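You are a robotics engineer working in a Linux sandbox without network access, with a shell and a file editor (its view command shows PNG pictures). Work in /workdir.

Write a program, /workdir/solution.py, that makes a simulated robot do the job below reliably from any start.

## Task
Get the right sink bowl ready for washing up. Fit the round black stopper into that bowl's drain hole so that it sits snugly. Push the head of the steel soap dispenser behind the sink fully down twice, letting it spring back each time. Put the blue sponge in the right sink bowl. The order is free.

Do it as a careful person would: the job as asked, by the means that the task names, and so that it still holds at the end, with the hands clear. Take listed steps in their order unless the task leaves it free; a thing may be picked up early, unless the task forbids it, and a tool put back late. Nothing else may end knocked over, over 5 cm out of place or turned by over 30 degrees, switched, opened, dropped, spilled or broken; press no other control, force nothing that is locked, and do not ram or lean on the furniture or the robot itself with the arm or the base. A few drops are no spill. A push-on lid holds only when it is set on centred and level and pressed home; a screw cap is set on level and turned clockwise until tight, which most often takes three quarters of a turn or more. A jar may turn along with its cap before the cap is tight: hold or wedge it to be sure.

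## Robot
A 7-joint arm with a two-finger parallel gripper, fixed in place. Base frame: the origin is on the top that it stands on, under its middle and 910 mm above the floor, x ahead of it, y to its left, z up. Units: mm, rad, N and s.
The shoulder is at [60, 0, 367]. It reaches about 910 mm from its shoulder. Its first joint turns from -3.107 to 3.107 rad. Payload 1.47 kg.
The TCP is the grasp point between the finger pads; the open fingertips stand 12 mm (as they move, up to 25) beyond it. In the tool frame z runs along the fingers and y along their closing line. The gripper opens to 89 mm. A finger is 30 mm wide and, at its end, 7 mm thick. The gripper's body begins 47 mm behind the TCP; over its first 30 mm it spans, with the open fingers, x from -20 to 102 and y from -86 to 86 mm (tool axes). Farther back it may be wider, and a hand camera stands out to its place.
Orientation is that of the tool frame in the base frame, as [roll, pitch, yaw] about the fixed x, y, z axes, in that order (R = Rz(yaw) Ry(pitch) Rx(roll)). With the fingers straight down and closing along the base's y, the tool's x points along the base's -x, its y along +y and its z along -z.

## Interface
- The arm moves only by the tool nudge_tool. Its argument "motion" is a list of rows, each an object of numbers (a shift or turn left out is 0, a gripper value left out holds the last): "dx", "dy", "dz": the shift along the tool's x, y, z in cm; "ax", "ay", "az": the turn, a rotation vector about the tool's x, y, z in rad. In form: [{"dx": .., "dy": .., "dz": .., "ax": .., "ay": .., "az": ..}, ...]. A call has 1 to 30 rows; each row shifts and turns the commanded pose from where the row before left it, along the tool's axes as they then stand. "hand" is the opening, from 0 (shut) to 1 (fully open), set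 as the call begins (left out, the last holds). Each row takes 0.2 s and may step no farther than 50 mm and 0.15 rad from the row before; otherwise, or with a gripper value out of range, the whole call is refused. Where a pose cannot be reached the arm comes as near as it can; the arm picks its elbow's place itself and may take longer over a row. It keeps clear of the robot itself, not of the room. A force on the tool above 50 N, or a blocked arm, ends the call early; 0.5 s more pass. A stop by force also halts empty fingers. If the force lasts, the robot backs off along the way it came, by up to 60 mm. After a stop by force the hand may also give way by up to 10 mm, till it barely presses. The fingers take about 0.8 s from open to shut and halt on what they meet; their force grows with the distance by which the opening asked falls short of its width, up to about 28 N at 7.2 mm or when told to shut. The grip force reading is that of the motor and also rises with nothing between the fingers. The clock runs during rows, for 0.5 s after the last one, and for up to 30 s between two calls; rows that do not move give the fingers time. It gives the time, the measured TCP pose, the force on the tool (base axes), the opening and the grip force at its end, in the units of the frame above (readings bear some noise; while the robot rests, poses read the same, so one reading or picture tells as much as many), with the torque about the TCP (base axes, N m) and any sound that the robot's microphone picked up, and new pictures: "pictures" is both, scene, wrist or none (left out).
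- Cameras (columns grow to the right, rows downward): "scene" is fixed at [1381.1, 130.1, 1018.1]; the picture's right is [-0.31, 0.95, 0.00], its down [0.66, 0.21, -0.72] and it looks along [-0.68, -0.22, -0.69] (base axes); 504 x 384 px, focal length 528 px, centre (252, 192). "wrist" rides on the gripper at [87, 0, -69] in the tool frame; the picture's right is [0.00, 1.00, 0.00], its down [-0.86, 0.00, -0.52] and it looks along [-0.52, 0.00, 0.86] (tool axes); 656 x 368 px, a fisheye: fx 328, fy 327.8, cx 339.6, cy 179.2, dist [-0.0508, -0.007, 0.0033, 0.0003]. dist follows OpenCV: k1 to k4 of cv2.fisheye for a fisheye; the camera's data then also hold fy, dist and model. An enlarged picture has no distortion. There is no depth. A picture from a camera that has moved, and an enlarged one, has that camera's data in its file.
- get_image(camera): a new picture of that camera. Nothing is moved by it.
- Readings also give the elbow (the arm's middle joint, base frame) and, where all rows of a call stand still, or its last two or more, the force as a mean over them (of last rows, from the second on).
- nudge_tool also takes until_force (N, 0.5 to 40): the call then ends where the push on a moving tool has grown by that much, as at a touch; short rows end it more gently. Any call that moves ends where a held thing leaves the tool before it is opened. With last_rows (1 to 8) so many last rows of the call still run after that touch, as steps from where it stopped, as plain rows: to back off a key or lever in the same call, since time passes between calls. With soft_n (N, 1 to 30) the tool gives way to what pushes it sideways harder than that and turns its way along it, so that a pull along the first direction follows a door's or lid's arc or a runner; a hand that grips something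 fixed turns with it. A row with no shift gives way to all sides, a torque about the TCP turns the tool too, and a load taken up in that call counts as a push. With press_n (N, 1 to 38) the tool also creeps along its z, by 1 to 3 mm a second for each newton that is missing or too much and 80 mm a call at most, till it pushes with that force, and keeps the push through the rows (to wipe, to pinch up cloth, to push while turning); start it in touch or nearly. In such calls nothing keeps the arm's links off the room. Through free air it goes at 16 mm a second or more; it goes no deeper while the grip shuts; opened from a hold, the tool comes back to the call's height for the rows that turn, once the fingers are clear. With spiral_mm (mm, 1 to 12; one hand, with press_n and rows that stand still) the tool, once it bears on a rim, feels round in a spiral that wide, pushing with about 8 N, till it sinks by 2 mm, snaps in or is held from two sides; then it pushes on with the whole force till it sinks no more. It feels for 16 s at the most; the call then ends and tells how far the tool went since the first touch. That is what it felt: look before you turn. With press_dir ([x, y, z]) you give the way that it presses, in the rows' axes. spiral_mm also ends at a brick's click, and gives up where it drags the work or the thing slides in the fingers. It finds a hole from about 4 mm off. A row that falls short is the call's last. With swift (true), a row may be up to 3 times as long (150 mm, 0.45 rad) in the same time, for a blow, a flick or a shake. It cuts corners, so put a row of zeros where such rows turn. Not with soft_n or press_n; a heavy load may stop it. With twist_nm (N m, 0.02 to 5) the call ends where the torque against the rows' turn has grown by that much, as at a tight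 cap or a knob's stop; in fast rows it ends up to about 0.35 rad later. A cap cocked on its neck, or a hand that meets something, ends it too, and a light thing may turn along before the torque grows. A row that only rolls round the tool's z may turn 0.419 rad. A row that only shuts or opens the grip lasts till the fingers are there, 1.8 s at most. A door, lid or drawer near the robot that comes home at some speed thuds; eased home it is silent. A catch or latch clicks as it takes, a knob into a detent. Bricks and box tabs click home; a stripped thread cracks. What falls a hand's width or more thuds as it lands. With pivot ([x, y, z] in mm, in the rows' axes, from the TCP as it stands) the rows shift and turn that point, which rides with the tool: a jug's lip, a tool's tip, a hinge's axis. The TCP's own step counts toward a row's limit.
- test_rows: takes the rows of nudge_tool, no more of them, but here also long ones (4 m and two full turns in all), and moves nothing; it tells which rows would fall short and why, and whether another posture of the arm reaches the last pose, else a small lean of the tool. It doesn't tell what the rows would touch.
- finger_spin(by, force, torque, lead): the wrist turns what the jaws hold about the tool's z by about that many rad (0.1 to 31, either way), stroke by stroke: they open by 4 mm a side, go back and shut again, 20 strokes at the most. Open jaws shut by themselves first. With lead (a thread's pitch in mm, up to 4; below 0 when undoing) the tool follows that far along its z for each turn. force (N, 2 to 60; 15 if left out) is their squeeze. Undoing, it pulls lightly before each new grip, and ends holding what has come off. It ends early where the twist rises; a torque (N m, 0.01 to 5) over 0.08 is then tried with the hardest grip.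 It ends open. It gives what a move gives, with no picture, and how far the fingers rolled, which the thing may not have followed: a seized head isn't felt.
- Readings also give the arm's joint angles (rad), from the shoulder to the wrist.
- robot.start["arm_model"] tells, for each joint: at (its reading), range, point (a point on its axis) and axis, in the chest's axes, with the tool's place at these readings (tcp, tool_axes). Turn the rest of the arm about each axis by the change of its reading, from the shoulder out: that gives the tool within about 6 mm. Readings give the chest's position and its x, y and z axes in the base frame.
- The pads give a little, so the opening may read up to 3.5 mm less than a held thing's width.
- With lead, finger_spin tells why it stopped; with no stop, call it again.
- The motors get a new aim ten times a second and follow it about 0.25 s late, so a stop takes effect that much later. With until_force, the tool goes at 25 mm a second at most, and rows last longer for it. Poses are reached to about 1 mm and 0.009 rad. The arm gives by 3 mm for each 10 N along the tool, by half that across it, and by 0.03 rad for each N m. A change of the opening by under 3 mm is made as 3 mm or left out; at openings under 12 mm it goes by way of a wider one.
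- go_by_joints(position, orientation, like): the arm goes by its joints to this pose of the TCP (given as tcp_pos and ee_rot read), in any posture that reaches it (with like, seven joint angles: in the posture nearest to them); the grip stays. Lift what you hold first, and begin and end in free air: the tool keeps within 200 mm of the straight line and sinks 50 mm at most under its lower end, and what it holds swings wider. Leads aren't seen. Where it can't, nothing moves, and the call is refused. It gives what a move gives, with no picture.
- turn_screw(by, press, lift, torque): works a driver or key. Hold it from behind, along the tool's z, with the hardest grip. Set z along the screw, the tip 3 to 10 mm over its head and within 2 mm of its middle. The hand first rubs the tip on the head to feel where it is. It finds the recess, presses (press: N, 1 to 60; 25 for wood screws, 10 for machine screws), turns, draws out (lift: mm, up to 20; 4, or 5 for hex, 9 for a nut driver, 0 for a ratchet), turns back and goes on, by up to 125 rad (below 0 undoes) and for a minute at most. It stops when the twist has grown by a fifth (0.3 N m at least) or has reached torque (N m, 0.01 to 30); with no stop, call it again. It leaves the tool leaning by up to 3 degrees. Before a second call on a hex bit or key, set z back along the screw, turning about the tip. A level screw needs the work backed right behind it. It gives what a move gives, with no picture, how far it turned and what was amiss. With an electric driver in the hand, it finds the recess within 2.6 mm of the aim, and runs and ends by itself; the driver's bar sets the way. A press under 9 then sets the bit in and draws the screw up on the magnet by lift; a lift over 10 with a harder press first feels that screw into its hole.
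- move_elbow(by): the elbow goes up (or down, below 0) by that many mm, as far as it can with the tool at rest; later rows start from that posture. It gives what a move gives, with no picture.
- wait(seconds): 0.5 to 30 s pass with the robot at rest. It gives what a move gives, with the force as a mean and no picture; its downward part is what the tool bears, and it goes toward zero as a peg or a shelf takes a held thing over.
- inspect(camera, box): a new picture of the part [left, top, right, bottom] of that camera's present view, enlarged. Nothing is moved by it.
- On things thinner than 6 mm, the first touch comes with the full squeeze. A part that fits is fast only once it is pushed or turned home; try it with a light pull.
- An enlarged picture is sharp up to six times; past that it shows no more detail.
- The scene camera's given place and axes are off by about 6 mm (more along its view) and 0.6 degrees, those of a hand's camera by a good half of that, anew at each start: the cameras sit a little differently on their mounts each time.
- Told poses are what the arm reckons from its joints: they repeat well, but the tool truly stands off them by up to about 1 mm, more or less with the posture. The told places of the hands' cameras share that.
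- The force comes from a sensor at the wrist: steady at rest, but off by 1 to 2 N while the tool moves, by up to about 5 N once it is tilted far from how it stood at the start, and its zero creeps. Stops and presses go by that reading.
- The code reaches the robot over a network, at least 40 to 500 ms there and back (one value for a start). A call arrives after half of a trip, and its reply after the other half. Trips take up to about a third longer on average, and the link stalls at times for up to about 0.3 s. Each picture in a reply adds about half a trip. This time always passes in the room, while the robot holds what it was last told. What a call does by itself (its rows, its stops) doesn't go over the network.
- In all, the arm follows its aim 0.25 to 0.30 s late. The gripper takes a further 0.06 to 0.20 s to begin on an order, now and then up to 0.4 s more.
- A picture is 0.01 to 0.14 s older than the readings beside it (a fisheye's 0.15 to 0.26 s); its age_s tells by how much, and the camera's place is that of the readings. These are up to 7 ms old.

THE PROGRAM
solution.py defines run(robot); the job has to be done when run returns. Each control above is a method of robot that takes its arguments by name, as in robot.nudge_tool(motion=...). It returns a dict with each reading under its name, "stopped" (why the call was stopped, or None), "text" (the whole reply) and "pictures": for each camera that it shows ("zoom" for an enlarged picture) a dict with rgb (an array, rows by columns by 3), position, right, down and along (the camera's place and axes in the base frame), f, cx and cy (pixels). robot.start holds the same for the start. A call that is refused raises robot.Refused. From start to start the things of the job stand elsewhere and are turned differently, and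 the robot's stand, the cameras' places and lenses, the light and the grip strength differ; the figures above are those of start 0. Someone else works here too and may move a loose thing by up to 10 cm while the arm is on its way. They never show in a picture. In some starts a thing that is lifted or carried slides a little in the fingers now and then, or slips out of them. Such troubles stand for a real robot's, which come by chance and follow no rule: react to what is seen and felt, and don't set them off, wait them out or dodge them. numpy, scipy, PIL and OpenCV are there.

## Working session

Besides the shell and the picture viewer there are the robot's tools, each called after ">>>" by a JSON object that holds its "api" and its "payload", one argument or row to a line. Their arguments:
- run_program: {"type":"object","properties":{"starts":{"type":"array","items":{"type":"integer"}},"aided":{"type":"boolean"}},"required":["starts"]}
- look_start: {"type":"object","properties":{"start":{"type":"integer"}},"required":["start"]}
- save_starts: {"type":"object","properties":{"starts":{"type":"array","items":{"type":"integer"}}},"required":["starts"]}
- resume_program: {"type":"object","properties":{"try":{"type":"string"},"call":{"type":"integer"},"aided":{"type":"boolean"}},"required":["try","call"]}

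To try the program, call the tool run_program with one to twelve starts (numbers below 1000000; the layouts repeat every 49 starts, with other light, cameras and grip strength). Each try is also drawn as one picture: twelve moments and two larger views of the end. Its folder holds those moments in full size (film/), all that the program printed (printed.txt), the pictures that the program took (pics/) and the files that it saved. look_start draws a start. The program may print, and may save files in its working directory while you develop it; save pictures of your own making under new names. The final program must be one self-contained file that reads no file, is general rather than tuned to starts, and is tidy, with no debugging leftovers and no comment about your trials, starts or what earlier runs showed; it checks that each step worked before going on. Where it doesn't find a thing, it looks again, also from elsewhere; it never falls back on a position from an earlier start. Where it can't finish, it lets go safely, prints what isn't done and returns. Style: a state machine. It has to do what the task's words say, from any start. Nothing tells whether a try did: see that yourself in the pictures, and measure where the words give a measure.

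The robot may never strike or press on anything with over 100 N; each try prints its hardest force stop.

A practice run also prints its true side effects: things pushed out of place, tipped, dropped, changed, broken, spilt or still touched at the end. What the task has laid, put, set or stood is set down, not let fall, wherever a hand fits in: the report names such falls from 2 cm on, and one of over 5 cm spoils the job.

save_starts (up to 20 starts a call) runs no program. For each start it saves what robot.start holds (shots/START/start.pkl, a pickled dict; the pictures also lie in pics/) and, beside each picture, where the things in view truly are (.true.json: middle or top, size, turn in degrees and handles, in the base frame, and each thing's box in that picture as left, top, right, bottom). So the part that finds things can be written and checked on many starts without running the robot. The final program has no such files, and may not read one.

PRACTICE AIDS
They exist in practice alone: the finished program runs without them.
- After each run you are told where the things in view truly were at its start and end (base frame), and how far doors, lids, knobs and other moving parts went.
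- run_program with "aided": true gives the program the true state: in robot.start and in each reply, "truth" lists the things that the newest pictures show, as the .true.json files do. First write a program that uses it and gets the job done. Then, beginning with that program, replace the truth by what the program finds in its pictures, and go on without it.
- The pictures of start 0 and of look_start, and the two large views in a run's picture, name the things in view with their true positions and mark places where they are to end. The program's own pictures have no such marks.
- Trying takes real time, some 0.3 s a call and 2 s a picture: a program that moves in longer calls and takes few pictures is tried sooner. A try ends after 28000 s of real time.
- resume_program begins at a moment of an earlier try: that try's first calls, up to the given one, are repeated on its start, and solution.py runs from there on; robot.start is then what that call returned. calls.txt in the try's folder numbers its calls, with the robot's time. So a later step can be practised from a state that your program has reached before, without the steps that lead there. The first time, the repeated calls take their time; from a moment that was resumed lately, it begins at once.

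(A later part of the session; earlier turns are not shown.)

```bash
cd /workdir; wc -l src/*.py; cat src/10_head.py src/20_room.py
```

```text
  153 src/10_head.py
  125 src/20_room.py
  261 src/30_vision.py
   89 src/40_arm.py
  124 src/50_plan.py
  446 src/60_job.py
 1198 total
"""Ready the right sink bowl: seat the stopper, pump the soap twice, lay the sponge in.

Units are mm, rad and N, in the robot's base frame; the counter top is z = 0.
"""
from collections import Counter, namedtuple
from itertools import product

import cv2
import numpy as np
from scipy.ndimage import gaussian_filter, gaussian_filter1d, map_coordinates, maximum_filter
from scipy.optimize import least_squares
from scipy.spatial.transform import Rotation

UP = np.array([0.0, 0.0, 1.0])

# The arm and its hand.
SHOULDER = np.array([60.0, 0.0, 367.0])
WRIST_BACK, WRIST_SIDE = 246.6, 76.0    # the wrist centre: behind the TCP, off the tool's axis
MAX_SPAN = 638.0                        # shoulder to wrist centre, a little short of stretched
MAX_TURN = 2.5                          # the hand's heading, either side of "camera outward"
FULL_GAP = 88.8
FINGER_WIDTH = 30.0
CAMERA = np.array([87.0, 0.0, -69.0])   # in the tool frame
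CAMERA_SLANT = 0.545                    # between the camera's axis and the fingers

# The things. An outline is a rounded rectangle (a circle where both halves are 0) that lies
# `height` over the middle of the thing's top.
Outline = namedtuple("Outline", "half_x half_y radius height")
BOWL_FLOOR, FLANGE_TOP = -224.0, -223.3
DRAIN_HOLE, DRAIN_FLANGE = Outline(0, 0, 43.0, 0), Outline(0, 0, 56.0, 0)
STOPPER_RINGS = [Outline(0, 0, 44.5, 0), Outline(0, 0, 22.0, -6.0)]    # its rim and its cup
STOPPER_HEIGHT = 15.5
RIM_THICKNESS = 2.8                     # seen at a slant, it makes the stopper seem farther off
SEATED_RIM = 2.2                        # the seated stopper's rim over the drain's flange
FIN_DEPTH, CUP_DEPTH = 2.0, 11.2        # under the rim: the fin's top, fingertips beside the fin
FIN_GAP = 8.8                           # the opening that straddles the fin inside the cup
PUMP_HEAD = Outline(0, 0, 11.5, 0)
PUMP_HEIGHT, PUMP_STROKE = 94.0, 14.0
SPONGE_TOP = Outline(47.5, 26.5, 9.0, 0)
SPONGE_LENGTH, SPONGE_WIDTH, SPONGE_HEIGHT = 113.0, 71.0, 20.0
SPONGE_SQUEEZE, SPONGE_RELEASE = 48.0, 82.0     # openings that hold it and let it go


# ---------------------------------------------------------------- geometry

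def turn(vector):
    return Rotation.from_rotvec(vector).as_matrix()


def unit(vector):
    return vector / np.linalg.norm(vector, axis=-1, keepdims=True)


def heading(angle):
    return np.stack([np.cos(angle), np.sin(angle), 0.0 * angle], -1)


def wrap(angle):
    return (angle + np.pi) % (2 * np.pi) - np.pi


def bearing(point):
    """The direction in which a point lies from the shoulder."""
    return np.arctan2(point[1] - SHOULDER[1], point[0] - SHOULDER[0])


def at_height(point, z):
    return np.array([point[0], point[1], z], float)


def level_distance(a, b):
    return float(np.hypot(a[0] - b[0], a[1] - b[1]))


def beyond(points, half_x, half_y, radius):
    """The signed level distance from points to a rounded rectangle about the origin."""
    x, y = np.abs(points[..., 0]) - half_x, np.abs(points[..., 1]) - half_y
    return np.hypot(np.maximum(x, 0), np.maximum(y, 0)) + np.minimum(np.maximum(x, y), 0) - radius


def tipping(normal):
    """The rotation vector that tips the vertical onto a unit vector."""
    axis = np.cross(UP, normal)
    size = np.linalg.norm(axis)
    return axis * np.arctan2(size, normal[2]) / max(size, 1e-9)


def outward(direction, angle):
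    """The lean that swings hanging fingers by an angle towards a compass direction."""
    return np.cross(heading(direction), UP) * angle


def tip_length(gap):
    """How far the fingertips stand beyond the TCP at an opening."""
    return float(np.interp(gap, [0, 10, 40, 62, 75, 89], [24.7, 25.2, 23.7, 21.0, 17.5, 12.3]))


class Pose:
    """A tool pose: fingers down with the camera towards `yaw`, then tipped by `lean`."""

    def __init__(self, position, yaw, lean=(0.0, 0.0, 0.0)):
        self.p = np.array(position, float)
        self.yaw = bearing(self.p) + wrap(yaw - bearing(self.p))
        self.lean = np.array(lean, float)
        upright = np.stack([heading(yaw), heading(yaw - np.pi / 2), -UP], 1)
        self.R = turn(self.lean) @ upright
        self.axis = self.R[:, 2]

    @classmethod
    def from_matrix(cls, position, matrix):
        lean = tipping(-matrix[:, 2])
        side = turn(-lean) @ matrix[:, 0]
        return cls(position, np.arctan2(side[1], side[0]), lean)

    def at(self, position):
        return Pose(position, self.yaw, self.lean)

    def moved(self, shift):
        return self.at(self.p + shift)

    def backed(self, distance):
        return self.moved(-distance * self.axis)

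    def towards(self, other, share):
        return Pose(self.p + share * (other.p - self.p), self.yaw + share * (other.yaw - self.yaw),
                    self.lean + share * (other.lean - self.lean))

    def path(self, other, step, swing):
        """Evenly spaced poses from here to another pose, the last one included."""
        angle = np.hypot(other.yaw - self.yaw, 1.3 * np.linalg.norm(other.lean - self.lean))
        count = int(np.ceil(max(np.linalg.norm(other.p - self.p) / step, angle / swing, 1e-6)))
        return [self.towards(other, (i + 1) / count) for i in range(count)]

    def eye(self):
        return self.p + self.R @ CAMERA

    def wrist(self):
        """The wrist centre, which the arm keeps on the shoulder's side of the tool."""
        back = self.p - WRIST_BACK * self.axis
        inward = SHOULDER - back
        return back + WRIST_SIDE * unit(inward - (inward @ self.axis) * self.axis)

    def in_reach(self):
        return (np.linalg.norm(self.wrist() - SHOULDER) <= MAX_SPAN
                and abs(self.yaw - bearing(self.p)) <= MAX_TURN)


def viewpoint(target, distance, yaw, lean=(0.0, 0.0, 0.0), rise=0.2):
    """The pose from which the hand camera sees a point `rise` above its picture's middle."""
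    pose = Pose(target, yaw, lean)
    slant = CAMERA_SLANT - rise
    return pose.moved(-pose.R @ (CAMERA + distance * np.array([-np.sin(slant), 0, np.cos(slant)])))


# ---------------------------------------------------------------- the room

def beads(start, end, radius):
    """Spheres (x, y, z, radius) strung along a line."""
    count = int(np.linalg.norm(np.subtract(end, start)) / max(0.7 * radius, 8.0)) + 2
    return np.c_[np.linspace(start, end, count), np.full(count, float(radius))]


def hand_spheres(gap):
    """The hand and the last link as spheres in the tool frame, less the very fingertips."""
    parts = [beads((0, 0, -120), (0, 0, -260), 42), beads(CAMERA, CAMERA, 20),
             beads(CAMERA, (40, 0, -118), 10), beads((-42, 0, -92), (-42, 0, -108), 19)]
    for side in (-1, 1):
        finger, knuckle = side * (gap / 2 + 7), (0, side * (46 + 0.37 * gap), -68)
        root = (0, finger, tip_length(gap) - 45)
        parts += [beads((0, 26 * side, -70), (0, 22 * side, -140), 28),
                  beads(root, knuckle, 8), beads(knuckle, (0, 45 * side, -85), 8)]
        parts += [beads((x, finger, root[2]), (x, finger, root[2] + 28), 7) for x in (-8, 8)]
    return np.vstack(parts)


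class Room:
    """The kitchen's fittings, laid out from the drain that the camera has found."""

    # Boxes (x0, x1, y0, y1, z0, z1), with x and y counted from the drain.
    FITTINGS = [(-900, 900, -500, -380, 0, 900),     # wall
                (-228, 900, -400, -281, 0, 98),      # ledge
                (176, 228, -258, -153, 0, 77),       # tap: knob
                (176, 228, -258, -200, 0, 105),      # tap: body
                (195, 209, -172, -157, 0, 172),      # tap: lever
                (186, 218, -246, -212, 0, 425),      # tap: riser
                (184, 220, -246, 12, 330, 425),      # tap: arch
                (184, 220, -28, 12, 220, 425),       # tap: spout
                (-196, -63, -274, -150, 0, 22),      # soap dish
                (-370, -322, -204, -154, 0, 22),     # disposer button
                (-900, -400, -400, 90, 0, 260)]      # dishes
    BACK_STRIP = (-120, 150, -281, -170, 0, 100)     # kept clear until the pump is found
    STAND = (-300, 205, -150, 250, 0, 112)           # the robot's own plate, in the base frame
    FRONT_STRIP = 265.0                              # the middle of the counter before the bowls

    def __init__(self, drain):
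        self.drain = np.array(drain, float)
        self.origin = at_height(drain, 0.0)
        self.middle = self.spot(4, 29, 0)            # of the right bowl
        self.seat = self.drain + SEATED_RIM * UP     # of the stopper's rim
        self.pump = None

    def spot(self, x, y, z):
        return self.origin + (x, y, z)

    def boxes(self):
        boxes = [np.add(box, np.repeat(self.origin, 2)) for box in self.FITTINGS] + [self.STAND]
        if self.pump is None:
            boxes.append(np.add(self.BACK_STRIP, np.repeat(self.origin, 2)))
        else:
            foot = np.repeat(at_height(self.pump, 0.0), 2)
            boxes += [foot + (-23, 23, -23, 23, 0, 25), foot + (-13, 13, -13, 13, 0, self.pump[2]),
                      foot + (0, 80, -6, 30, 70, self.pump[2])]
        return np.array(boxes, float)

    def inside_bowl(self, points):
        """The level distance from points to the right bowl's wall; negative outside it."""
        local = np.asarray(points) - self.middle
        half = np.interp(local[..., 2], [-224, -214, -190, -25], [120, 136, 150, 175])
        corner = np.interp(local[..., 2], [-224, -25], [55, 98])
        return -beyond(local, half - corner, half + 7 - corner, corner)

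    def ground(self, point):
        """The spot under a point, on the counter or on the right bowl's floor."""
        return at_height(point, BOWL_FLOOR if self.inside_bowl(at_height(point, 0.0)) > 0 else 0.0)

    def distance(self, points):
        """The distance from points to the nearest fitting."""
        wall, z = self.inside_bowl(points), points[:, 2]
        free = np.where(z > 0, np.hypot(np.maximum(wall, 0), z),
                        np.minimum(np.maximum(wall, z), z - BOWL_FLOOR))
        boxes = self.boxes()
        out = np.maximum(boxes[:, 0::2] - points[:, None], points[:, None] - boxes[:, 1::2])
        to_box = np.linalg.norm(np.maximum(out, 0), axis=2) + np.minimum(out.max(2), 0)
        return np.minimum(free, to_box.min(1))

    def in_sight(self, eye, target, radius):
        """Whether no fitting hides a point, or what lies within a radius of it, from an eye."""
        ends = target + radius * heading(np.arange(6) * np.pi / 3)
        shares = np.linspace(50 / np.linalg.norm(eye - target), 1, 30)[:, None, None]
        return self.distance((ends + shares * (eye - ends)).reshape(-1, 3)).min() > 0

    def clearance(self, pose, hand):
        """The least room that the hand, the wrist and the forearm have in a pose."""
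        wrist = pose.wrist()
        forearm = wrist + 130 * unit(SHOULDER + 120 * UP - wrist)
        spheres = np.vstack([np.c_[hand[:, :3] @ pose.R.T + pose.p, hand[:, 3]],
                             beads(pose.p - WRIST_BACK * pose.axis, wrist, 48),
                             beads(wrist, forearm, 48)])
        return float((self.distance(spheres[:, :3]) - spheres[:, 3]).min())

    def first_free(self, poses, gap, margin):
        """The first pose that is in reach and has the margin of room, or None."""
        hand = hand_spheres(gap)
        return next((pose for pose in poses
                     if pose.in_reach() and self.clearance(pose, hand) >= margin), None)

    def route(self, start, goal, gap):
        """Waypoints to a goal: straight if that is free, else by way of the air over the bowl."""
        hand = hand_spheres(gap)
        hub = Pose(self.spot(-40, 60, 150), (start.yaw + goal.yaw) / 2)
        leave = [[], [start.backed(70)], [start.at(at_height(start.p, max(start.p[2], 150)))],
                 [start.backed(40), start.at(hub.p)]]
        arrive = [[], [goal.backed(70)], [goal.at(at_height(goal.p, max(goal.p[2], 150)))],
                  [goal.at(hub.p), goal.backed(40)]]
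        routes = sorted((a + via + b + [goal] for a, via, b in product(leave, ([], [hub]), arrive)),
                        key=len)
        wanted = min(20.0, self.clearance(start, hand) - 1, self.clearance(goal, hand) - 1)
        best, best_room = None, -np.inf
        for route in routes:
            poses = [pose for a, b in zip([start] + route, route) for pose in a.path(b, 25, 0.2)]
            room = min(self.clearance(pose, hand) for pose in poses)
            room -= 10 * sum(not pose.in_reach() for pose in poses)
            if room >= wanted:
                return route
            if room > best_room:
                best, best_room = route, room
        return best
```

```bash
cd /workdir; cat src/40_arm.py src/50_plan.py
```

```text
# ---------------------------------------------------------------- the arm

class Setback(Exception):
    """A step did not work; the state machine decides how to go on."""


class Arm:
    """Moves the tool to poses in the base frame, and takes pictures."""

    def __init__(self, robot):
        self.robot = robot
        self.mount = np.zeros(6)
        self.read(robot.start)
        self.aim = self.pose        # the commanded pose, from which the next rows start

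    def read(self, reply):
        matrix = Rotation.from_euler("xyz", reply["ee_rot"]).as_matrix()
        self.pose = Pose.from_matrix(reply["tcp_pos"], matrix)
        self.force = np.array(reply.get("mean force", reply["contact_force"]), float)
        self.gap, self.grip = reply["finger_gap"], reply["finger_force"]
        self.stop = reply["stopped"]

    def send(self, poses, **options):
        """Run one row per pose. Returns whether all of them ran."""
        rows, last = [], self.aim
        for pose in poses:
            shift = last.R.T @ (pose.p - last.p) / 10
            twist = Rotation.from_matrix(last.R.T @ pose.R).as_rotvec()
            rows.append(dict(zip(("dx", "dy", "dz", "ax", "ay", "az"), map(float, (*shift, *twist)))))
            last = pose
        self.read(self.robot.nudge_tool(motion=rows, **options))
        self.aim = self.pose if self.stop else last
        return not self.stop

    def follow(self, poses, **options):
        return all(self.send(poses[i:i + 30], **options) for i in range(0, len(poses), 30))

    def move(self, *goals, step=40.0, swing=0.13, **options):
        """Go through poses in free air and come to rest."""
        poses = [pose for a, b in zip((self.aim,) + goals, goals) for pose in a.path(b, step, swing)]
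        if not self.follow(poses + [goals[-1]], **options):
            raise Setback(f"a move was cut short ({self.stop})")
        miss = np.linalg.norm(self.pose.p - self.aim.p)
        self.aim = self.pose if miss > 4 else self.aim.towards(self.pose, 0.4)
        if miss > 10:
            raise Setback("a move fell short")

    def settle(self, goal):
        """Repeat a move until the tool stands within a millimetre of its goal."""
        for _ in range(4):
            self.move(goal, step=20.0)
            if np.linalg.norm(self.pose.p - goal.p) < 1.0:
                return

    def touch(self, goal, force, step=2.0):
        """Go towards a pose until the tool meets something. Returns whether it did."""
        return not self.follow(self.aim.path(goal, step, 0.03), until_force=force)

    def set_gap(self, gap):
        self.send([self.aim] * 3, hand=float(np.clip(gap / FULL_GAP, 0, 1)))

    def rest(self, seconds=0.5):
        """Stand still, and return the mean force on the tool."""
        self.read(self.robot.wait(seconds=seconds))
        return self.force

    def take_posture(self, pose):
        """Go to a pose with the elbow up and the wrist joints near their middles."""
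        facing = bearing(pose.p)
        self.read(self.robot.go_by_joints(
            position=pose.p.tolist(), orientation=Rotation.from_matrix(pose.R).as_euler("xyz").tolist(),
            like=[float(facing), 0.0, 0.0, 1.9, 0.0, 1.3, float(facing - pose.yaw)]))
        self.aim = self.pose

    def seen(self, picture, camera):
        return View(picture, camera, self.mount * (camera == "wrist"))

    def view(self, camera="wrist"):
        return self.seen(self.robot.get_image(camera=camera)["pictures"][camera], camera)

    def zoom(self, point, radius, overview=None):
        """An enlarged picture of what lies within a radius of a point of the present view."""
        overview = overview or self.view()
        box = overview.box(point, radius)
        if box is None:
            return overview
        reply = self.robot.inspect(camera=overview.camera, box=box)
        return self.seen(reply["pictures"]["zoom"], overview.camera)


# ---------------------------------------------------------------- planning

SpongeGrip = namedtuple("SpongeGrip", "pose offset pitch skew")


def fin_poses(stopper, pitch):
    """Both ways to straddle the fin, the hand tipped along it by `pitch`; the plainer first."""
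    tilt = turn(tipping(stopper.normal))
    fin = stopper.length @ tilt
    yaw, facing = np.arctan2(fin[1], fin[0]), bearing(stopper.centre)
    sides = sorted((yaw, yaw + np.pi), key=lambda side: abs(wrap(side - facing)))
    return [in_cup(stopper, Pose.from_matrix(
        stopper.centre, tilt @ Pose(stopper.centre, side, outward(side, pitch)).R)) for side in sides]


def in_cup(stopper, pose):
    """A pose of the same orientation with the straddling fingertips down in the stopper's cup."""
    slant = np.linalg.norm(np.cross(pose.axis, stopper.normal))
    tips = stopper.centre - (CUP_DEPTH - 12 * slant) * stopper.normal
    return pose.at(tips - tip_length(FIN_GAP) * pose.axis)


def seating_lean(room):
    """The least outward lean with which the hand reaches down to the drain."""
    facing = bearing(room.drain)
    for angle in np.arange(0.0, 0.5, 0.02):
        if Pose(room.drain + 8 * UP, facing, outward(facing, angle)).in_reach():
            return float(angle)
    return 0.5


def plan_stopper_drag(stopper, room):
    """A leaning pose in the cup and the shift that brings the stopper into the open, or None."""
    if stopper.centre[2] > 0:
        goal = room.spot(0, min(room.FRONT_STRIP, stopper.centre[1] - room.origin[1] + 20), 0)
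        goal[0] = np.clip(stopper.centre[0], 340.0, 700.0)
    else:
        goal = room.spot(-10, 80, 0)
    shift = at_height(goal - stopper.centre, 0.0)
    leans = [outward(direction, angle) for angle in np.arange(0.0, 0.7, 0.04)
             for direction in (bearing(stopper.centre), np.arctan2(-shift[1], -shift[0]))]
    pose = room.first_free((in_cup(stopper, Pose(base.p, base.yaw, lean))
                            for lean, base in product(leans, fin_poses(stopper, 0.0))), FIN_GAP, -5)
    return None if pose is None or np.linalg.norm(shift) < 5 else (pose, shift)


def sponge_pose(top, yaw, offset, pitch, skew=0.0):
    """Fingers across a level sponge's width, `offset` from its middle along the heading `yaw`.

    The hand is tipped along the fingers' plane by `pitch` and turned off square by `skew`.
    """
    pose = Pose(top, yaw + skew, outward(yaw + skew, pitch))
    tip = tip_length(SPONGE_SQUEEZE)
    pad = np.array(list(product(np.linspace(-0.5, 0.5, 9) * FINGER_WIDTH, [0], tip - np.arange(30))))
    pad = pad @ pose.R.T
    lowest = pad[:, 2].min()
    contact = pad[pad[:, 2] < lowest + SPONGE_HEIGHT - 2].mean(0)
    return pose.moved(offset * heading(yaw) - at_height(contact, lowest + SPONGE_HEIGHT - 2))


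def sponge_approach(pose):
    """The poses through which the open fingers come down round the sponge."""
    return [pose.moved(20 * UP).backed(35), pose.moved(20 * UP), pose]


def plan_sponge_grip(sponge, room):
    """The plainest grip that has room and is in reach, or None."""
    def cost(choice):
        _, offset, pitch, skew = choice
        return abs(offset) / 120 + abs(pitch) + 0.3 * max(-pitch, 0) + 3 * abs(skew)

    yaw = np.arctan2(sponge.length[1], sponge.length[0])
    hand = hand_spheres(FULL_GAP)
    choices = sorted(product((yaw, yaw + np.pi), (0, -10, 10, -20, 20, -28, 28),
                             np.arange(-0.6, 1.06, 0.15), np.arange(-0.45, 0.46, 0.09)), key=cost)
    for margin in (6.0, 2.0):
        for side, offset, pitch, skew in choices:
            pose = sponge_pose(sponge.centre, side, offset, pitch, skew)
            if pose.in_reach() and all(room.clearance(stage, hand) >= margin
                                       for stage in reversed(sponge_approach(pose))):
                return SpongeGrip(pose, offset, pitch, skew)
    return None


def plan_sponge_drag(sponge, room):
    """Shut fingertips on the sponge's top and the shift that brings it into the open, or None."""
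    if sponge.centre[2] > 0:
        return None
    towards = at_height(room.spot(4, 60, 0) - sponge.centre, 0.0)
    shift = unit(towards) * min(np.linalg.norm(towards), 55.0)
    away = np.arctan2(-shift[1], -shift[0])
    poses = (Pose(sponge.centre, away + side, outward(away, lean)).backed(tip_length(0))
             for lean, side in product((0.0, 0.15, 0.3, 0.45), np.arange(-6, 6) * np.pi / 6))
    pose = room.first_free((pose for pose in poses if pose.moved(shift).in_reach()), 0.0, 10)
    return None if pose is None else (pose, shift)


def plan_sponge_rest(room, grip, yaw_now):
    """Where to lay the held sponge flat on the bowl's floor beside the drain: (pose, top) or None.

    Where the bowl has no room for the grip's pitch, the sponge swivels flat between the pads.
    """
    footprint = np.array(list(product(np.linspace(-0.5, 0.5, 7) * SPONGE_LENGTH,
                                      np.linspace(-0.5, 0.5, 3) * SPONGE_WIDTH, [3 - SPONGE_HEIGHT])))
    spots = []
    for x, y, yaw in product(range(-96, 101, 8), range(-16, 131, 8), np.arange(-12, 12) * np.pi / 12):
        top = room.spot(x, y, BOWL_FLOOR + SPONGE_HEIGHT)
        outline = top + footprint @ turn(yaw * UP).T
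        free = min(room.inside_bowl(outline).min() + 5,
                   np.linalg.norm(outline[:, :2] - room.drain[:2], axis=1).min() - 45)
        if free >= 5:
            spots.append((abs(yaw - yaw_now) - min(free, 16) / 4, top, yaw))
    spots.sort(key=lambda spot: spot[0])
    hand = hand_spheres(SPONGE_RELEASE)
    for swivel in (0.0, 0.1, 0.2, 0.3, 0.45, 0.6, 0.75, 0.9):
        for _, top, yaw in spots:
            pitch = grip.pitch - np.copysign(swivel, grip.pitch)
            pose = sponge_pose(top, yaw, grip.offset, pitch, grip.skew)
            if pose.in_reach() and all(room.clearance(pose.moved(rise * UP), hand) >= 10
                                       for rise in (0, 40, 120, 240)):
                return pose, top
    return None
```

```bash
cd /workdir; cat src/60_job.py
```

```text
# ---------------------------------------------------------------- the job

class Job:
    """The state machine. Each state does one step, checks it and names the next state."""

    # Part of the job: (the state that begins it, how often it may be begun).
    PARTS = {"stopper": ("find_stopper", 10), "pump": ("find_pump", 4), "sponge": ("find_sponge", 10)}

    def __init__(self, robot):
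        self.robot = robot
        self.arm = Arm(robot)
        self.room = None
        self.begun = Counter()
        self.done = set()
        self.last_seen = {}             # thing: where to look for it first
        self.holding = None             # the thing in the fingers
        self.stopper = self.sponge = None
        self.stopper_in_hand = None     # its centre in the tool frame
        self.sponge_grip = None
        self.centrings = self.presses = 0

    def run(self):
        state = "take_posture"
        while state:
            try:
                state = getattr(self, state)()
            except (Setback, self.robot.Refused) as setback:
                print(f"{state}: {setback}")
                state = {"withdraw": None, "recover": "next_part"}.get(state, "recover")
        self.report()

    def report(self):
        left = {"stopper": "the stopper is not seated in the drain",
                "pump": f"the soap pump was pressed home {self.presses} of 2 times",
                "sponge": "the sponge is not set down in the right bowl"}
        for part, text in left.items():
            if part not in self.done:
                print("Not done:", text)
        if self.done == set(left):
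            print("Done: the stopper is seated, the pump pressed twice, the sponge in the bowl.")

    # ---- shared moves

    def travel(self, goal, gap=None):
        """Go to a pose round the fittings, setting the opening on the way."""
        options = {} if gap is None else {"hand": gap / FULL_GAP}
        self.arm.move(*self.room.route(self.arm.aim, goal, max(gap or 0, self.arm.gap)), **options)

    def look_at(self, target, distance, yaw, radius=0.0):
        """Take a steep, open view of a point with the hand camera, as near a heading as it can be."""
        choices = sorted(product(np.arange(-3.0, 3.1, 0.5), (0.0, 0.15, 0.3, 0.45, 0.6), (0, 60, 140)),
                         key=lambda choice: abs(choice[0]) + 3 * choice[1] + choice[2] / 50)
        poses = [viewpoint(target, distance + farther, yaw + off, outward(bearing(target), lean))
                 for off, lean, farther in choices]
        pose = self.room.first_free((pose for spread in (radius, radius / 2, 0.0) for pose in poses
                                     if self.room.in_sight(pose.eye(), target, spread)), FULL_GAP, 18)
        if pose is None:
            raise Setback("there is no place from which to look")
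        self.travel(pose, FULL_GAP)
        return self.arm.view()

    def search(self, thing, places):
        """Pictures in which to seek a loose thing: its last place, the given ones, the room."""
        last = self.last_seen.pop(thing, None)
        if last is not None:
            yield self.look_at(last, 340, self.arm.aim.yaw, 60)
        for place, yaw in places:
            yield self.look_at(place, 450, yaw)
        self.travel(Pose(self.room.spot(-180, 0, 400), 0.0))
        yield self.arm.view("scene")

    def still_holding(self):
        arm = self.arm
        if self.holding == "stopper":
            return 1.2 < arm.gap < 6
        return self.holding == "sponge" and arm.grip > 1.5 and arm.gap < SPONGE_WIDTH

    def check_hold(self):
        if not self.still_holding():
            raise Setback(f"the {self.holding} is not between the fingers")

    def let_go(self):
        self.arm.set_gap(FIN_GAP if self.holding == "stopper" else SPONGE_RELEASE)
        self.holding = None

    # ---- getting the bearings

    def take_posture(self):
        self.arm.move(self.arm.aim.at((360, -40, 480)))
        self.arm.take_posture(Pose((380, 60, 440), np.pi / 2))
        return "next_part"

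    def next_part(self):
        if self.room is None:
            self.begun["drain"] += 1
            return "find_drain" if self.begun["drain"] <= 3 else None
        for part, (state, tries) in self.PARTS.items():
            if part not in self.done and self.begun[part] < tries:
                self.begun[part] += 1
                return state
        return "withdraw"

    def find_drain(self):
        """Find the right bowl's drain, and calibrate the hand camera on it from three sides."""
        arm = self.arm
        for place in ((380, 60, 440), (440, -20, 480), (340, -60, 500)):
            arm.move(Pose(place, np.pi / 2))
            for guess in spot_drains(arm.view()) or spot_drains(arm.view("scene")):
                arm.move(viewpoint(guess, 640, np.pi / 2).moved((-70, 0, 0)))
                drain = measure_drain(arm.zoom(guess, 110), guess)
                if drain is not None:
                    return self.calibrate_on(at_height(drain.centre, FLANGE_TOP))
        raise Setback("no drain was seen")

    def calibrate_on(self, guess):
        self.room, sightings = Room(guess), []
        self.arm.mount = np.zeros(6)
        for distance, yaw in ((380, 1.5), (300, 0.0), (300, -1.6), (220, -1.6)):
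            view = self.arm.zoom(guess, 75, self.look_at(guess, distance, yaw, 50))
            drain = measure_drain(view, guess)
            if drain is not None:
                sightings.append((view, drain))
        if len(sightings) < 3:
            self.travel(Pose(self.room.spot(-120, 100, 440), np.pi / 2))
            self.room = None
            raise Setback("the drain did not show from enough sides")
        drain, self.arm.mount = calibrate(sightings)
        self.room = Room(drain)
        return "next_part"

    # ---- the stopper

    def find_stopper(self):
        room = self.room
        places = [(room.spot(-40, 230, 0), 1.5), (room.spot(0, 30, -150), 1.5),
                  (room.spot(-40, 200, 0), -1.5), (room.spot(0, 30, -150), -1.5),
                  (room.spot(-180, 100, 0), 0.0)]
        for view in self.search("stopper", places):
            guesses = spot_stoppers(view, room)[:3] + [room.seat]
            rims = (measure_rim(self.arm.zoom(guess, 85, view), guess, 25)
                    for guess in guesses if view.box(guess, 85))
            rim = next((rim for rim in rims if rim and min(rim.support) > 0.45), None)
            self.stopper = rim and self.examine_stopper(rim.centre)
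            if self.stopper:
                self.last_seen["stopper"] = self.stopper.centre
                return "grip_stopper"
        self.begun["stopper"] += 4
        raise Setback("the stopper was not seen")

    def examine_stopper(self, guess):
        """The stopper's pose from close by, or None if it is not near the guess."""
        for distance, side in ((200, 0.0), (220, 1.2)):
            view = self.look_at(guess, distance, bearing(guess) + side, 45)
            stopper = measure_stopper(self.arm.zoom(guess, 72, view), guess)
            if stopper is not None:
                return stopper
        return None

    def enter_cup(self, pose):
        """Lower the straddling fingers into the stopper's cup, after a last look at it."""
        arm, stopper = self.arm, self.stopper
        self.travel(pose.backed(45), FIN_GAP)
        rim = measure_rim(arm.zoom(stopper.centre, 62), stopper.centre, 8, stopper.normal)
        if rim is None or sum(rim.support) < 0.8 or np.linalg.norm(rim.centre - stopper.centre) > 6:
            raise Setback("the stopper is no longer where it was")
        along, across = pose.R[:, 0], pose.R[:, 1]
        pose = pose.moved(0.5 * ((rim.centre - stopper.centre) @ across) * across)
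        for shift in (0 * along, 2 * along, -2 * along, 1.6 * across, -1.6 * across):
            arm.settle(pose.moved(shift).backed(14))
            arm.touch(pose.moved(shift).backed(-5), 3.5, step=1.2)
            if (pose.p - arm.pose.p) @ pose.axis < 3.5:
                return
            arm.move(arm.aim.backed(8))
        raise Setback("the fingers did not get into the stopper's cup")

    def pinch_fin(self):
        arm = self.arm
        arm.set_gap(0)
        self.holding = "stopper"
        self.check_hold()
        self.stopper_in_hand = (self.stopper.centre - arm.pose.p) @ arm.pose.R * (1, 0, 1)

    def grip_stopper(self):
        pose = self.room.first_free(fin_poses(self.stopper, seating_lean(self.room)), FIN_GAP, -5)
        if pose is None:
            return "drag_stopper"
        self.enter_cup(pose)
        self.pinch_fin()
        self.arm.move(self.arm.aim.moved(20 * UP), step=8.0)
        self.check_hold()
        return "carry_stopper"

    def drag_stopper(self):
        """Slide a stopper that cannot be gripped where it lies to a place where it can."""
        arm, plan = self.arm, plan_stopper_drag(self.stopper, self.room)
        if plan is None:
            raise Setback("the stopper lies out of reach")
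        pose, shift = plan
        self.enter_cup(pose)
        arm.touch(arm.aim.moved(shift), 12.0, step=5.0)
        self.last_seen["stopper"] = self.stopper.centre + at_height(arm.pose.p - pose.p, 0.0)
        arm.move(arm.aim.backed(40), step=10.0)
        return "next_part"

    def seating_pose(self, yaw):
        """The tool's pose that has the held stopper level in its seat."""
        pose = Pose(self.room.seat, yaw, outward(yaw, seating_lean(self.room)))
        return pose.moved(-pose.R @ self.stopper_in_hand)

    def carry_stopper(self):
        """Carry it low along the counter, squarely over the bowl's edge and down to the drain."""
        arm, room = self.arm, self.room
        start, facing = arm.aim, bearing(room.drain)
        swing = 0.0 if seating_lean(room) else 2.0
        over = self.seating_pose(np.clip(start.yaw, facing - swing, facing + swing)).moved(22 * UP)
        stops = [start.p]
        if start.p[2] > 0:
            if start.p[0] > room.origin[0] + 90:
                stops += [room.spot(x, room.FRONT_STRIP, start.p[2])
                          for x in (start.p[0] - room.origin[0] - 20, 50)]
            stops += [np.clip(stops[-1], room.spot(-50, -30, 0), room.spot(50, 90, start.p[2])),
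                      at_height(over.p, start.p[2] - 30)]
        arm.move(*[start.at(stop) for stop in stops[1:]], over, step=22.0, swing=0.09)
        self.check_hold()
        return "seat_stopper"

    def seat_stopper(self):
        """Lower it into the drain, feeling for the hole if it stands on the edge, and press it home."""
        arm = self.arm
        seat = self.seating_pose(arm.aim.yaw)
        arm.settle(seat.moved(18 * UP))
        arm.touch(seat.moved(-6 * UP), 5.0, step=1.5)
        if arm.pose.p[2] - seat.p[2] > 3:
            self.check_hold()
            arm.send([arm.aim] * 5, press_n=10.0, spiral_mm=7.0, press_dir=(-arm.aim.R[2]).tolist())
            arm.aim = arm.pose
        return "press_stopper"

    def press_stopper(self):
        arm = self.arm
        self.check_hold()
        arm.touch(arm.aim.moved(-16 * UP), 16.0, step=0.8)
        self.let_go()
        self.last_seen["stopper"] = self.room.seat
        arm.move(arm.aim.backed(30), step=8.0)
        return "check_stopper"

    def check_stopper(self):
        """See that it lies level, at its full depth and in the middle of the drain."""
        seat = self.room.seat
        self.done.discard("stopper")
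        self.stopper = stopper = self.examine_stopper(seat)
        if stopper is None or stopper.centre[2] > seat[2] + 3 or level_distance(stopper.centre, seat) > 7:
            raise Setback("the stopper does not sit in the drain")
        level = stopper.normal[2] > np.cos(0.05)
        if (level_distance(stopper.centre, seat) > 2.2 or not level) and self.centrings < 3:
            return "centre_stopper"
        if not level:
            raise Setback("the stopper sits crooked in the drain")
        self.done.add("stopper")
        return "next_part"

    def centre_stopper(self):
        """Slide a stopper that sits to one side of the drain to its middle."""
        arm, room = self.arm, self.room
        self.centrings += 1
        self.last_seen["stopper"] = room.seat
        pose = room.first_free(fin_poses(self.stopper, seating_lean(room)), FIN_GAP, -5)
        if pose is None:
            return "drag_stopper"
        self.enter_cup(pose)
        self.pinch_fin()
        arm.settle(self.seating_pose(arm.aim.yaw).moved(3 * UP))
        return "press_stopper"

    # ---- the soap pump

    def find_pump(self):
        """Find the pump's head on the strip behind the bowl, from two sides."""
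        middle = self.room.spot(0, -225, PUMP_HEIGHT)
        turned = 0.3 * (self.begun["pump"] - 1)
        views = [self.arm.zoom(middle, 140, self.look_at(middle, 250, yaw))
                 for yaw in (np.pi / 2 - turned, -np.pi / 2 + turned)]
        self.room.pump = measure_pump(views, middle, (150, 60))
        if self.room.pump is None:
            raise Setback("the soap pump was not seen")
        return "press_pump" if self.presses < 2 else "check_pump"

    def press_pump(self):
        """Push the head down with the shut fingers until it comes to its hard stop."""
        arm, head = self.arm, self.room.pump
        facing = bearing(head)
        poses = (Pose(head, facing, outward(facing, lean)).backed(tip_length(0))
                 for lean in np.arange(0.0, 0.5, 0.02))
        top = next((pose for pose in poses if pose.in_reach()), None)
        if top is None:
            raise Setback("the soap pump is out of reach")
        self.travel(top.moved(30 * UP), 0.0)
        arm.settle(top.moved(8 * UP))
        zero, trace, bottomed = arm.rest(), [], False
        push, depth = np.zeros(3), -8.0
        while not bottomed and depth < PUMP_STROKE + 8 and len(trace) < 30:
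            step = np.clip(min(max(PUMP_STROKE - depth, 3.0), (43 - push[2]) / 3.5), 1.0, 10.0)
            goal = arm.aim.moved(at_height(0.08 * push, -step))     # gives way to a sideways push
            if not arm.follow(arm.aim.path(goal, 3.5, 0.1) + [goal] * 2):
                break
            push, depth = arm.force - zero, top.p[2] - arm.pose.p[2]
            trace.append((push[2], depth))
            stalled = any(push[2] - force > 8 and depth - deep < 0.9 for force, deep in trace)
            bottomed = push[2] > 40 or stalled and depth > PUMP_STROKE / 2
        arm.move(top.moved(30 * UP), step=6.0)
        if not bottomed or abs(depth - PUMP_STROKE) > 6:
            raise Setback("the pump's head did not go down to its stop")
        self.presses += 1
        return "check_pump"

    def check_pump(self):
        """See that the head has sprung back to its full height."""
        head = self.room.pump
        view = self.look_at(head, 230, -np.pi / 2)
        for _ in range(3):
            seen = measure_pump([self.arm.zoom(head, 45, view)], head, (25, 25))
            if seen is not None and level_distance(seen, head) < 2.5:
                break
            self.arm.rest(1.5)
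        else:
            raise Setback("the pump's head was not seen back up")
        if self.presses < 2:
            return "press_pump"
        self.done.add("pump")
        return "next_part"

    # ---- the sponge

    def find_sponge(self):
        room = self.room
        places = [(room.spot(40, -150, 0), -1.5), (room.spot(0, 30, -150), 1.5),
                  (room.spot(60, -120, 0), 1.5), (room.spot(0, 30, -150), -1.5),
                  (room.spot(-150, 0, 0), 0.0)]
        for view in self.search("sponge", places):
            for guess in spot_sponges(view, room)[:2]:
                self.sponge = self.examine_sponge(guess)
                if self.sponge:
                    self.last_seen["sponge"] = self.sponge.centre
                    return "grip_sponge"
        self.begun["sponge"] += 4
        raise Setback("the sponge was not seen")

    def examine_sponge(self, guess):
        """The sponge's top from close by, or None if it is not near the guess."""
        for yaw in (self.arm.aim.yaw, self.arm.aim.yaw + 2.0):
            view = self.look_at(guess, 290, yaw, 60)
            sponge = measure_sponge(self.arm.zoom(guess, 115, view), guess)
            if sponge is not None:
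                flat = SPONGE_HEIGHT + (0.0 if sponge.centre[2] > -20 else BOWL_FLOOR)
                height = max(flat, sponge.centre[2] - 5)
                return sponge._replace(centre=view.onto(sponge.centre, height))
        return None

    def grip_sponge(self):
        arm, sponge = self.arm, self.sponge
        self.sponge_grip = plan_sponge_grip(sponge, self.room)
        if self.sponge_grip is None:
            return "drag_sponge"
        ready, above, pose = sponge_approach(self.sponge_grip.pose)
        self.travel(ready, FULL_GAP)
        view = arm.view()
        again = measure_sponge(view, sponge.centre)
        if again is None or level_distance(view.onto(again.centre, sponge.centre[2]), sponge.centre) > 7:
            raise Setback("the sponge is no longer where it was")
        arm.move(above, step=15.0)
        if arm.touch(pose, 5.0, step=4.0) and arm.pose.p[2] - pose.p[2] > 6:
            raise Setback("the fingers met something on their way round the sponge")
        arm.set_gap(SPONGE_SQUEEZE)
        self.holding = "sponge"
        self.check_hold()
        arm.move(arm.aim.moved(18 * UP), step=7.0)
        self.check_hold()
        return "carry_sponge"

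    def drag_sponge(self):
        """Slide a sponge that cannot be gripped where it lies to a place where it can."""
        arm, plan = self.arm, plan_sponge_drag(self.sponge, self.room)
        if plan is None:
            raise Setback("there is no room to grip the sponge")
        pose, shift = plan
        self.travel(pose.moved(30 * UP), 0.0)
        arm.touch(pose.moved(-10 * UP), 4.0, step=2.0)
        arm.touch(arm.aim.moved(shift - 2 * UP), 15.0, step=5.0)
        self.last_seen["sponge"] = self.sponge.centre + shift
        arm.move(arm.aim.moved(40 * UP), step=10.0)
        return "next_part"

    def carry_sponge(self):
        """Carry it over the bowl, lower it onto the floor and let go of it there."""
        arm, room = self.arm, self.room
        plan = plan_sponge_rest(room, self.sponge_grip, arm.aim.yaw)
        if plan is None:
            raise Setback("there is no room to lay the sponge down")
        (rest, top), start = plan, arm.aim
        if start.p[2] > 0:
            over = room.spot(0, 10, 60)
            stops = [start.moved((0, 100, 10)), start.at(over), rest.at(over), rest.at(at_height(rest.p, 20))]
        else:
            stops = room.route(start, rest.moved(18 * UP), SPONGE_SQUEEZE)[:-1]
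        arm.move(*stops, rest.moved(18 * UP), step=22.0, swing=0.1)
        arm.touch(rest.moved(-1.0 * UP), 10.0, step=4.0)
        self.check_hold()
        self.let_go()
        self.last_seen["sponge"] = top
        arm.move(arm.aim.moved(60 * UP), step=15.0)
        return "check_sponge"

    def check_sponge(self):
        sponge = self.examine_sponge(self.last_seen["sponge"])
        if sponge is None or sponge.centre[2] > BOWL_FLOOR + SPONGE_WIDTH:
            raise Setback("the sponge does not lie on the bowl's floor")
        self.done.add("sponge")
        return "check_stopper" if "stopper" in self.done else "next_part"

    # ---- endings

    def recover(self):
        """After a setback, set down what is still held, and get clear."""
        arm, room = self.arm, self.room
        arm.rest(1.0)
        arm.aim = arm.pose
        if self.holding:
            ground = room.ground(arm.pose.p)
            self.last_seen[self.holding] = ground + 20 * UP
            if self.still_holding():
                arm.touch(arm.aim.at(ground + 10 * UP), 6.0, step=5.0)
            self.let_go()
        if room is not None:
            arm.move(arm.aim.backed(25), step=10.0)
        return "next_part"

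    def withdraw(self):
        self.travel(Pose(self.room.spot(-140, 60, 330), 0.0), FULL_GAP)
        return None


def run(robot):
    Job(robot).run()
```

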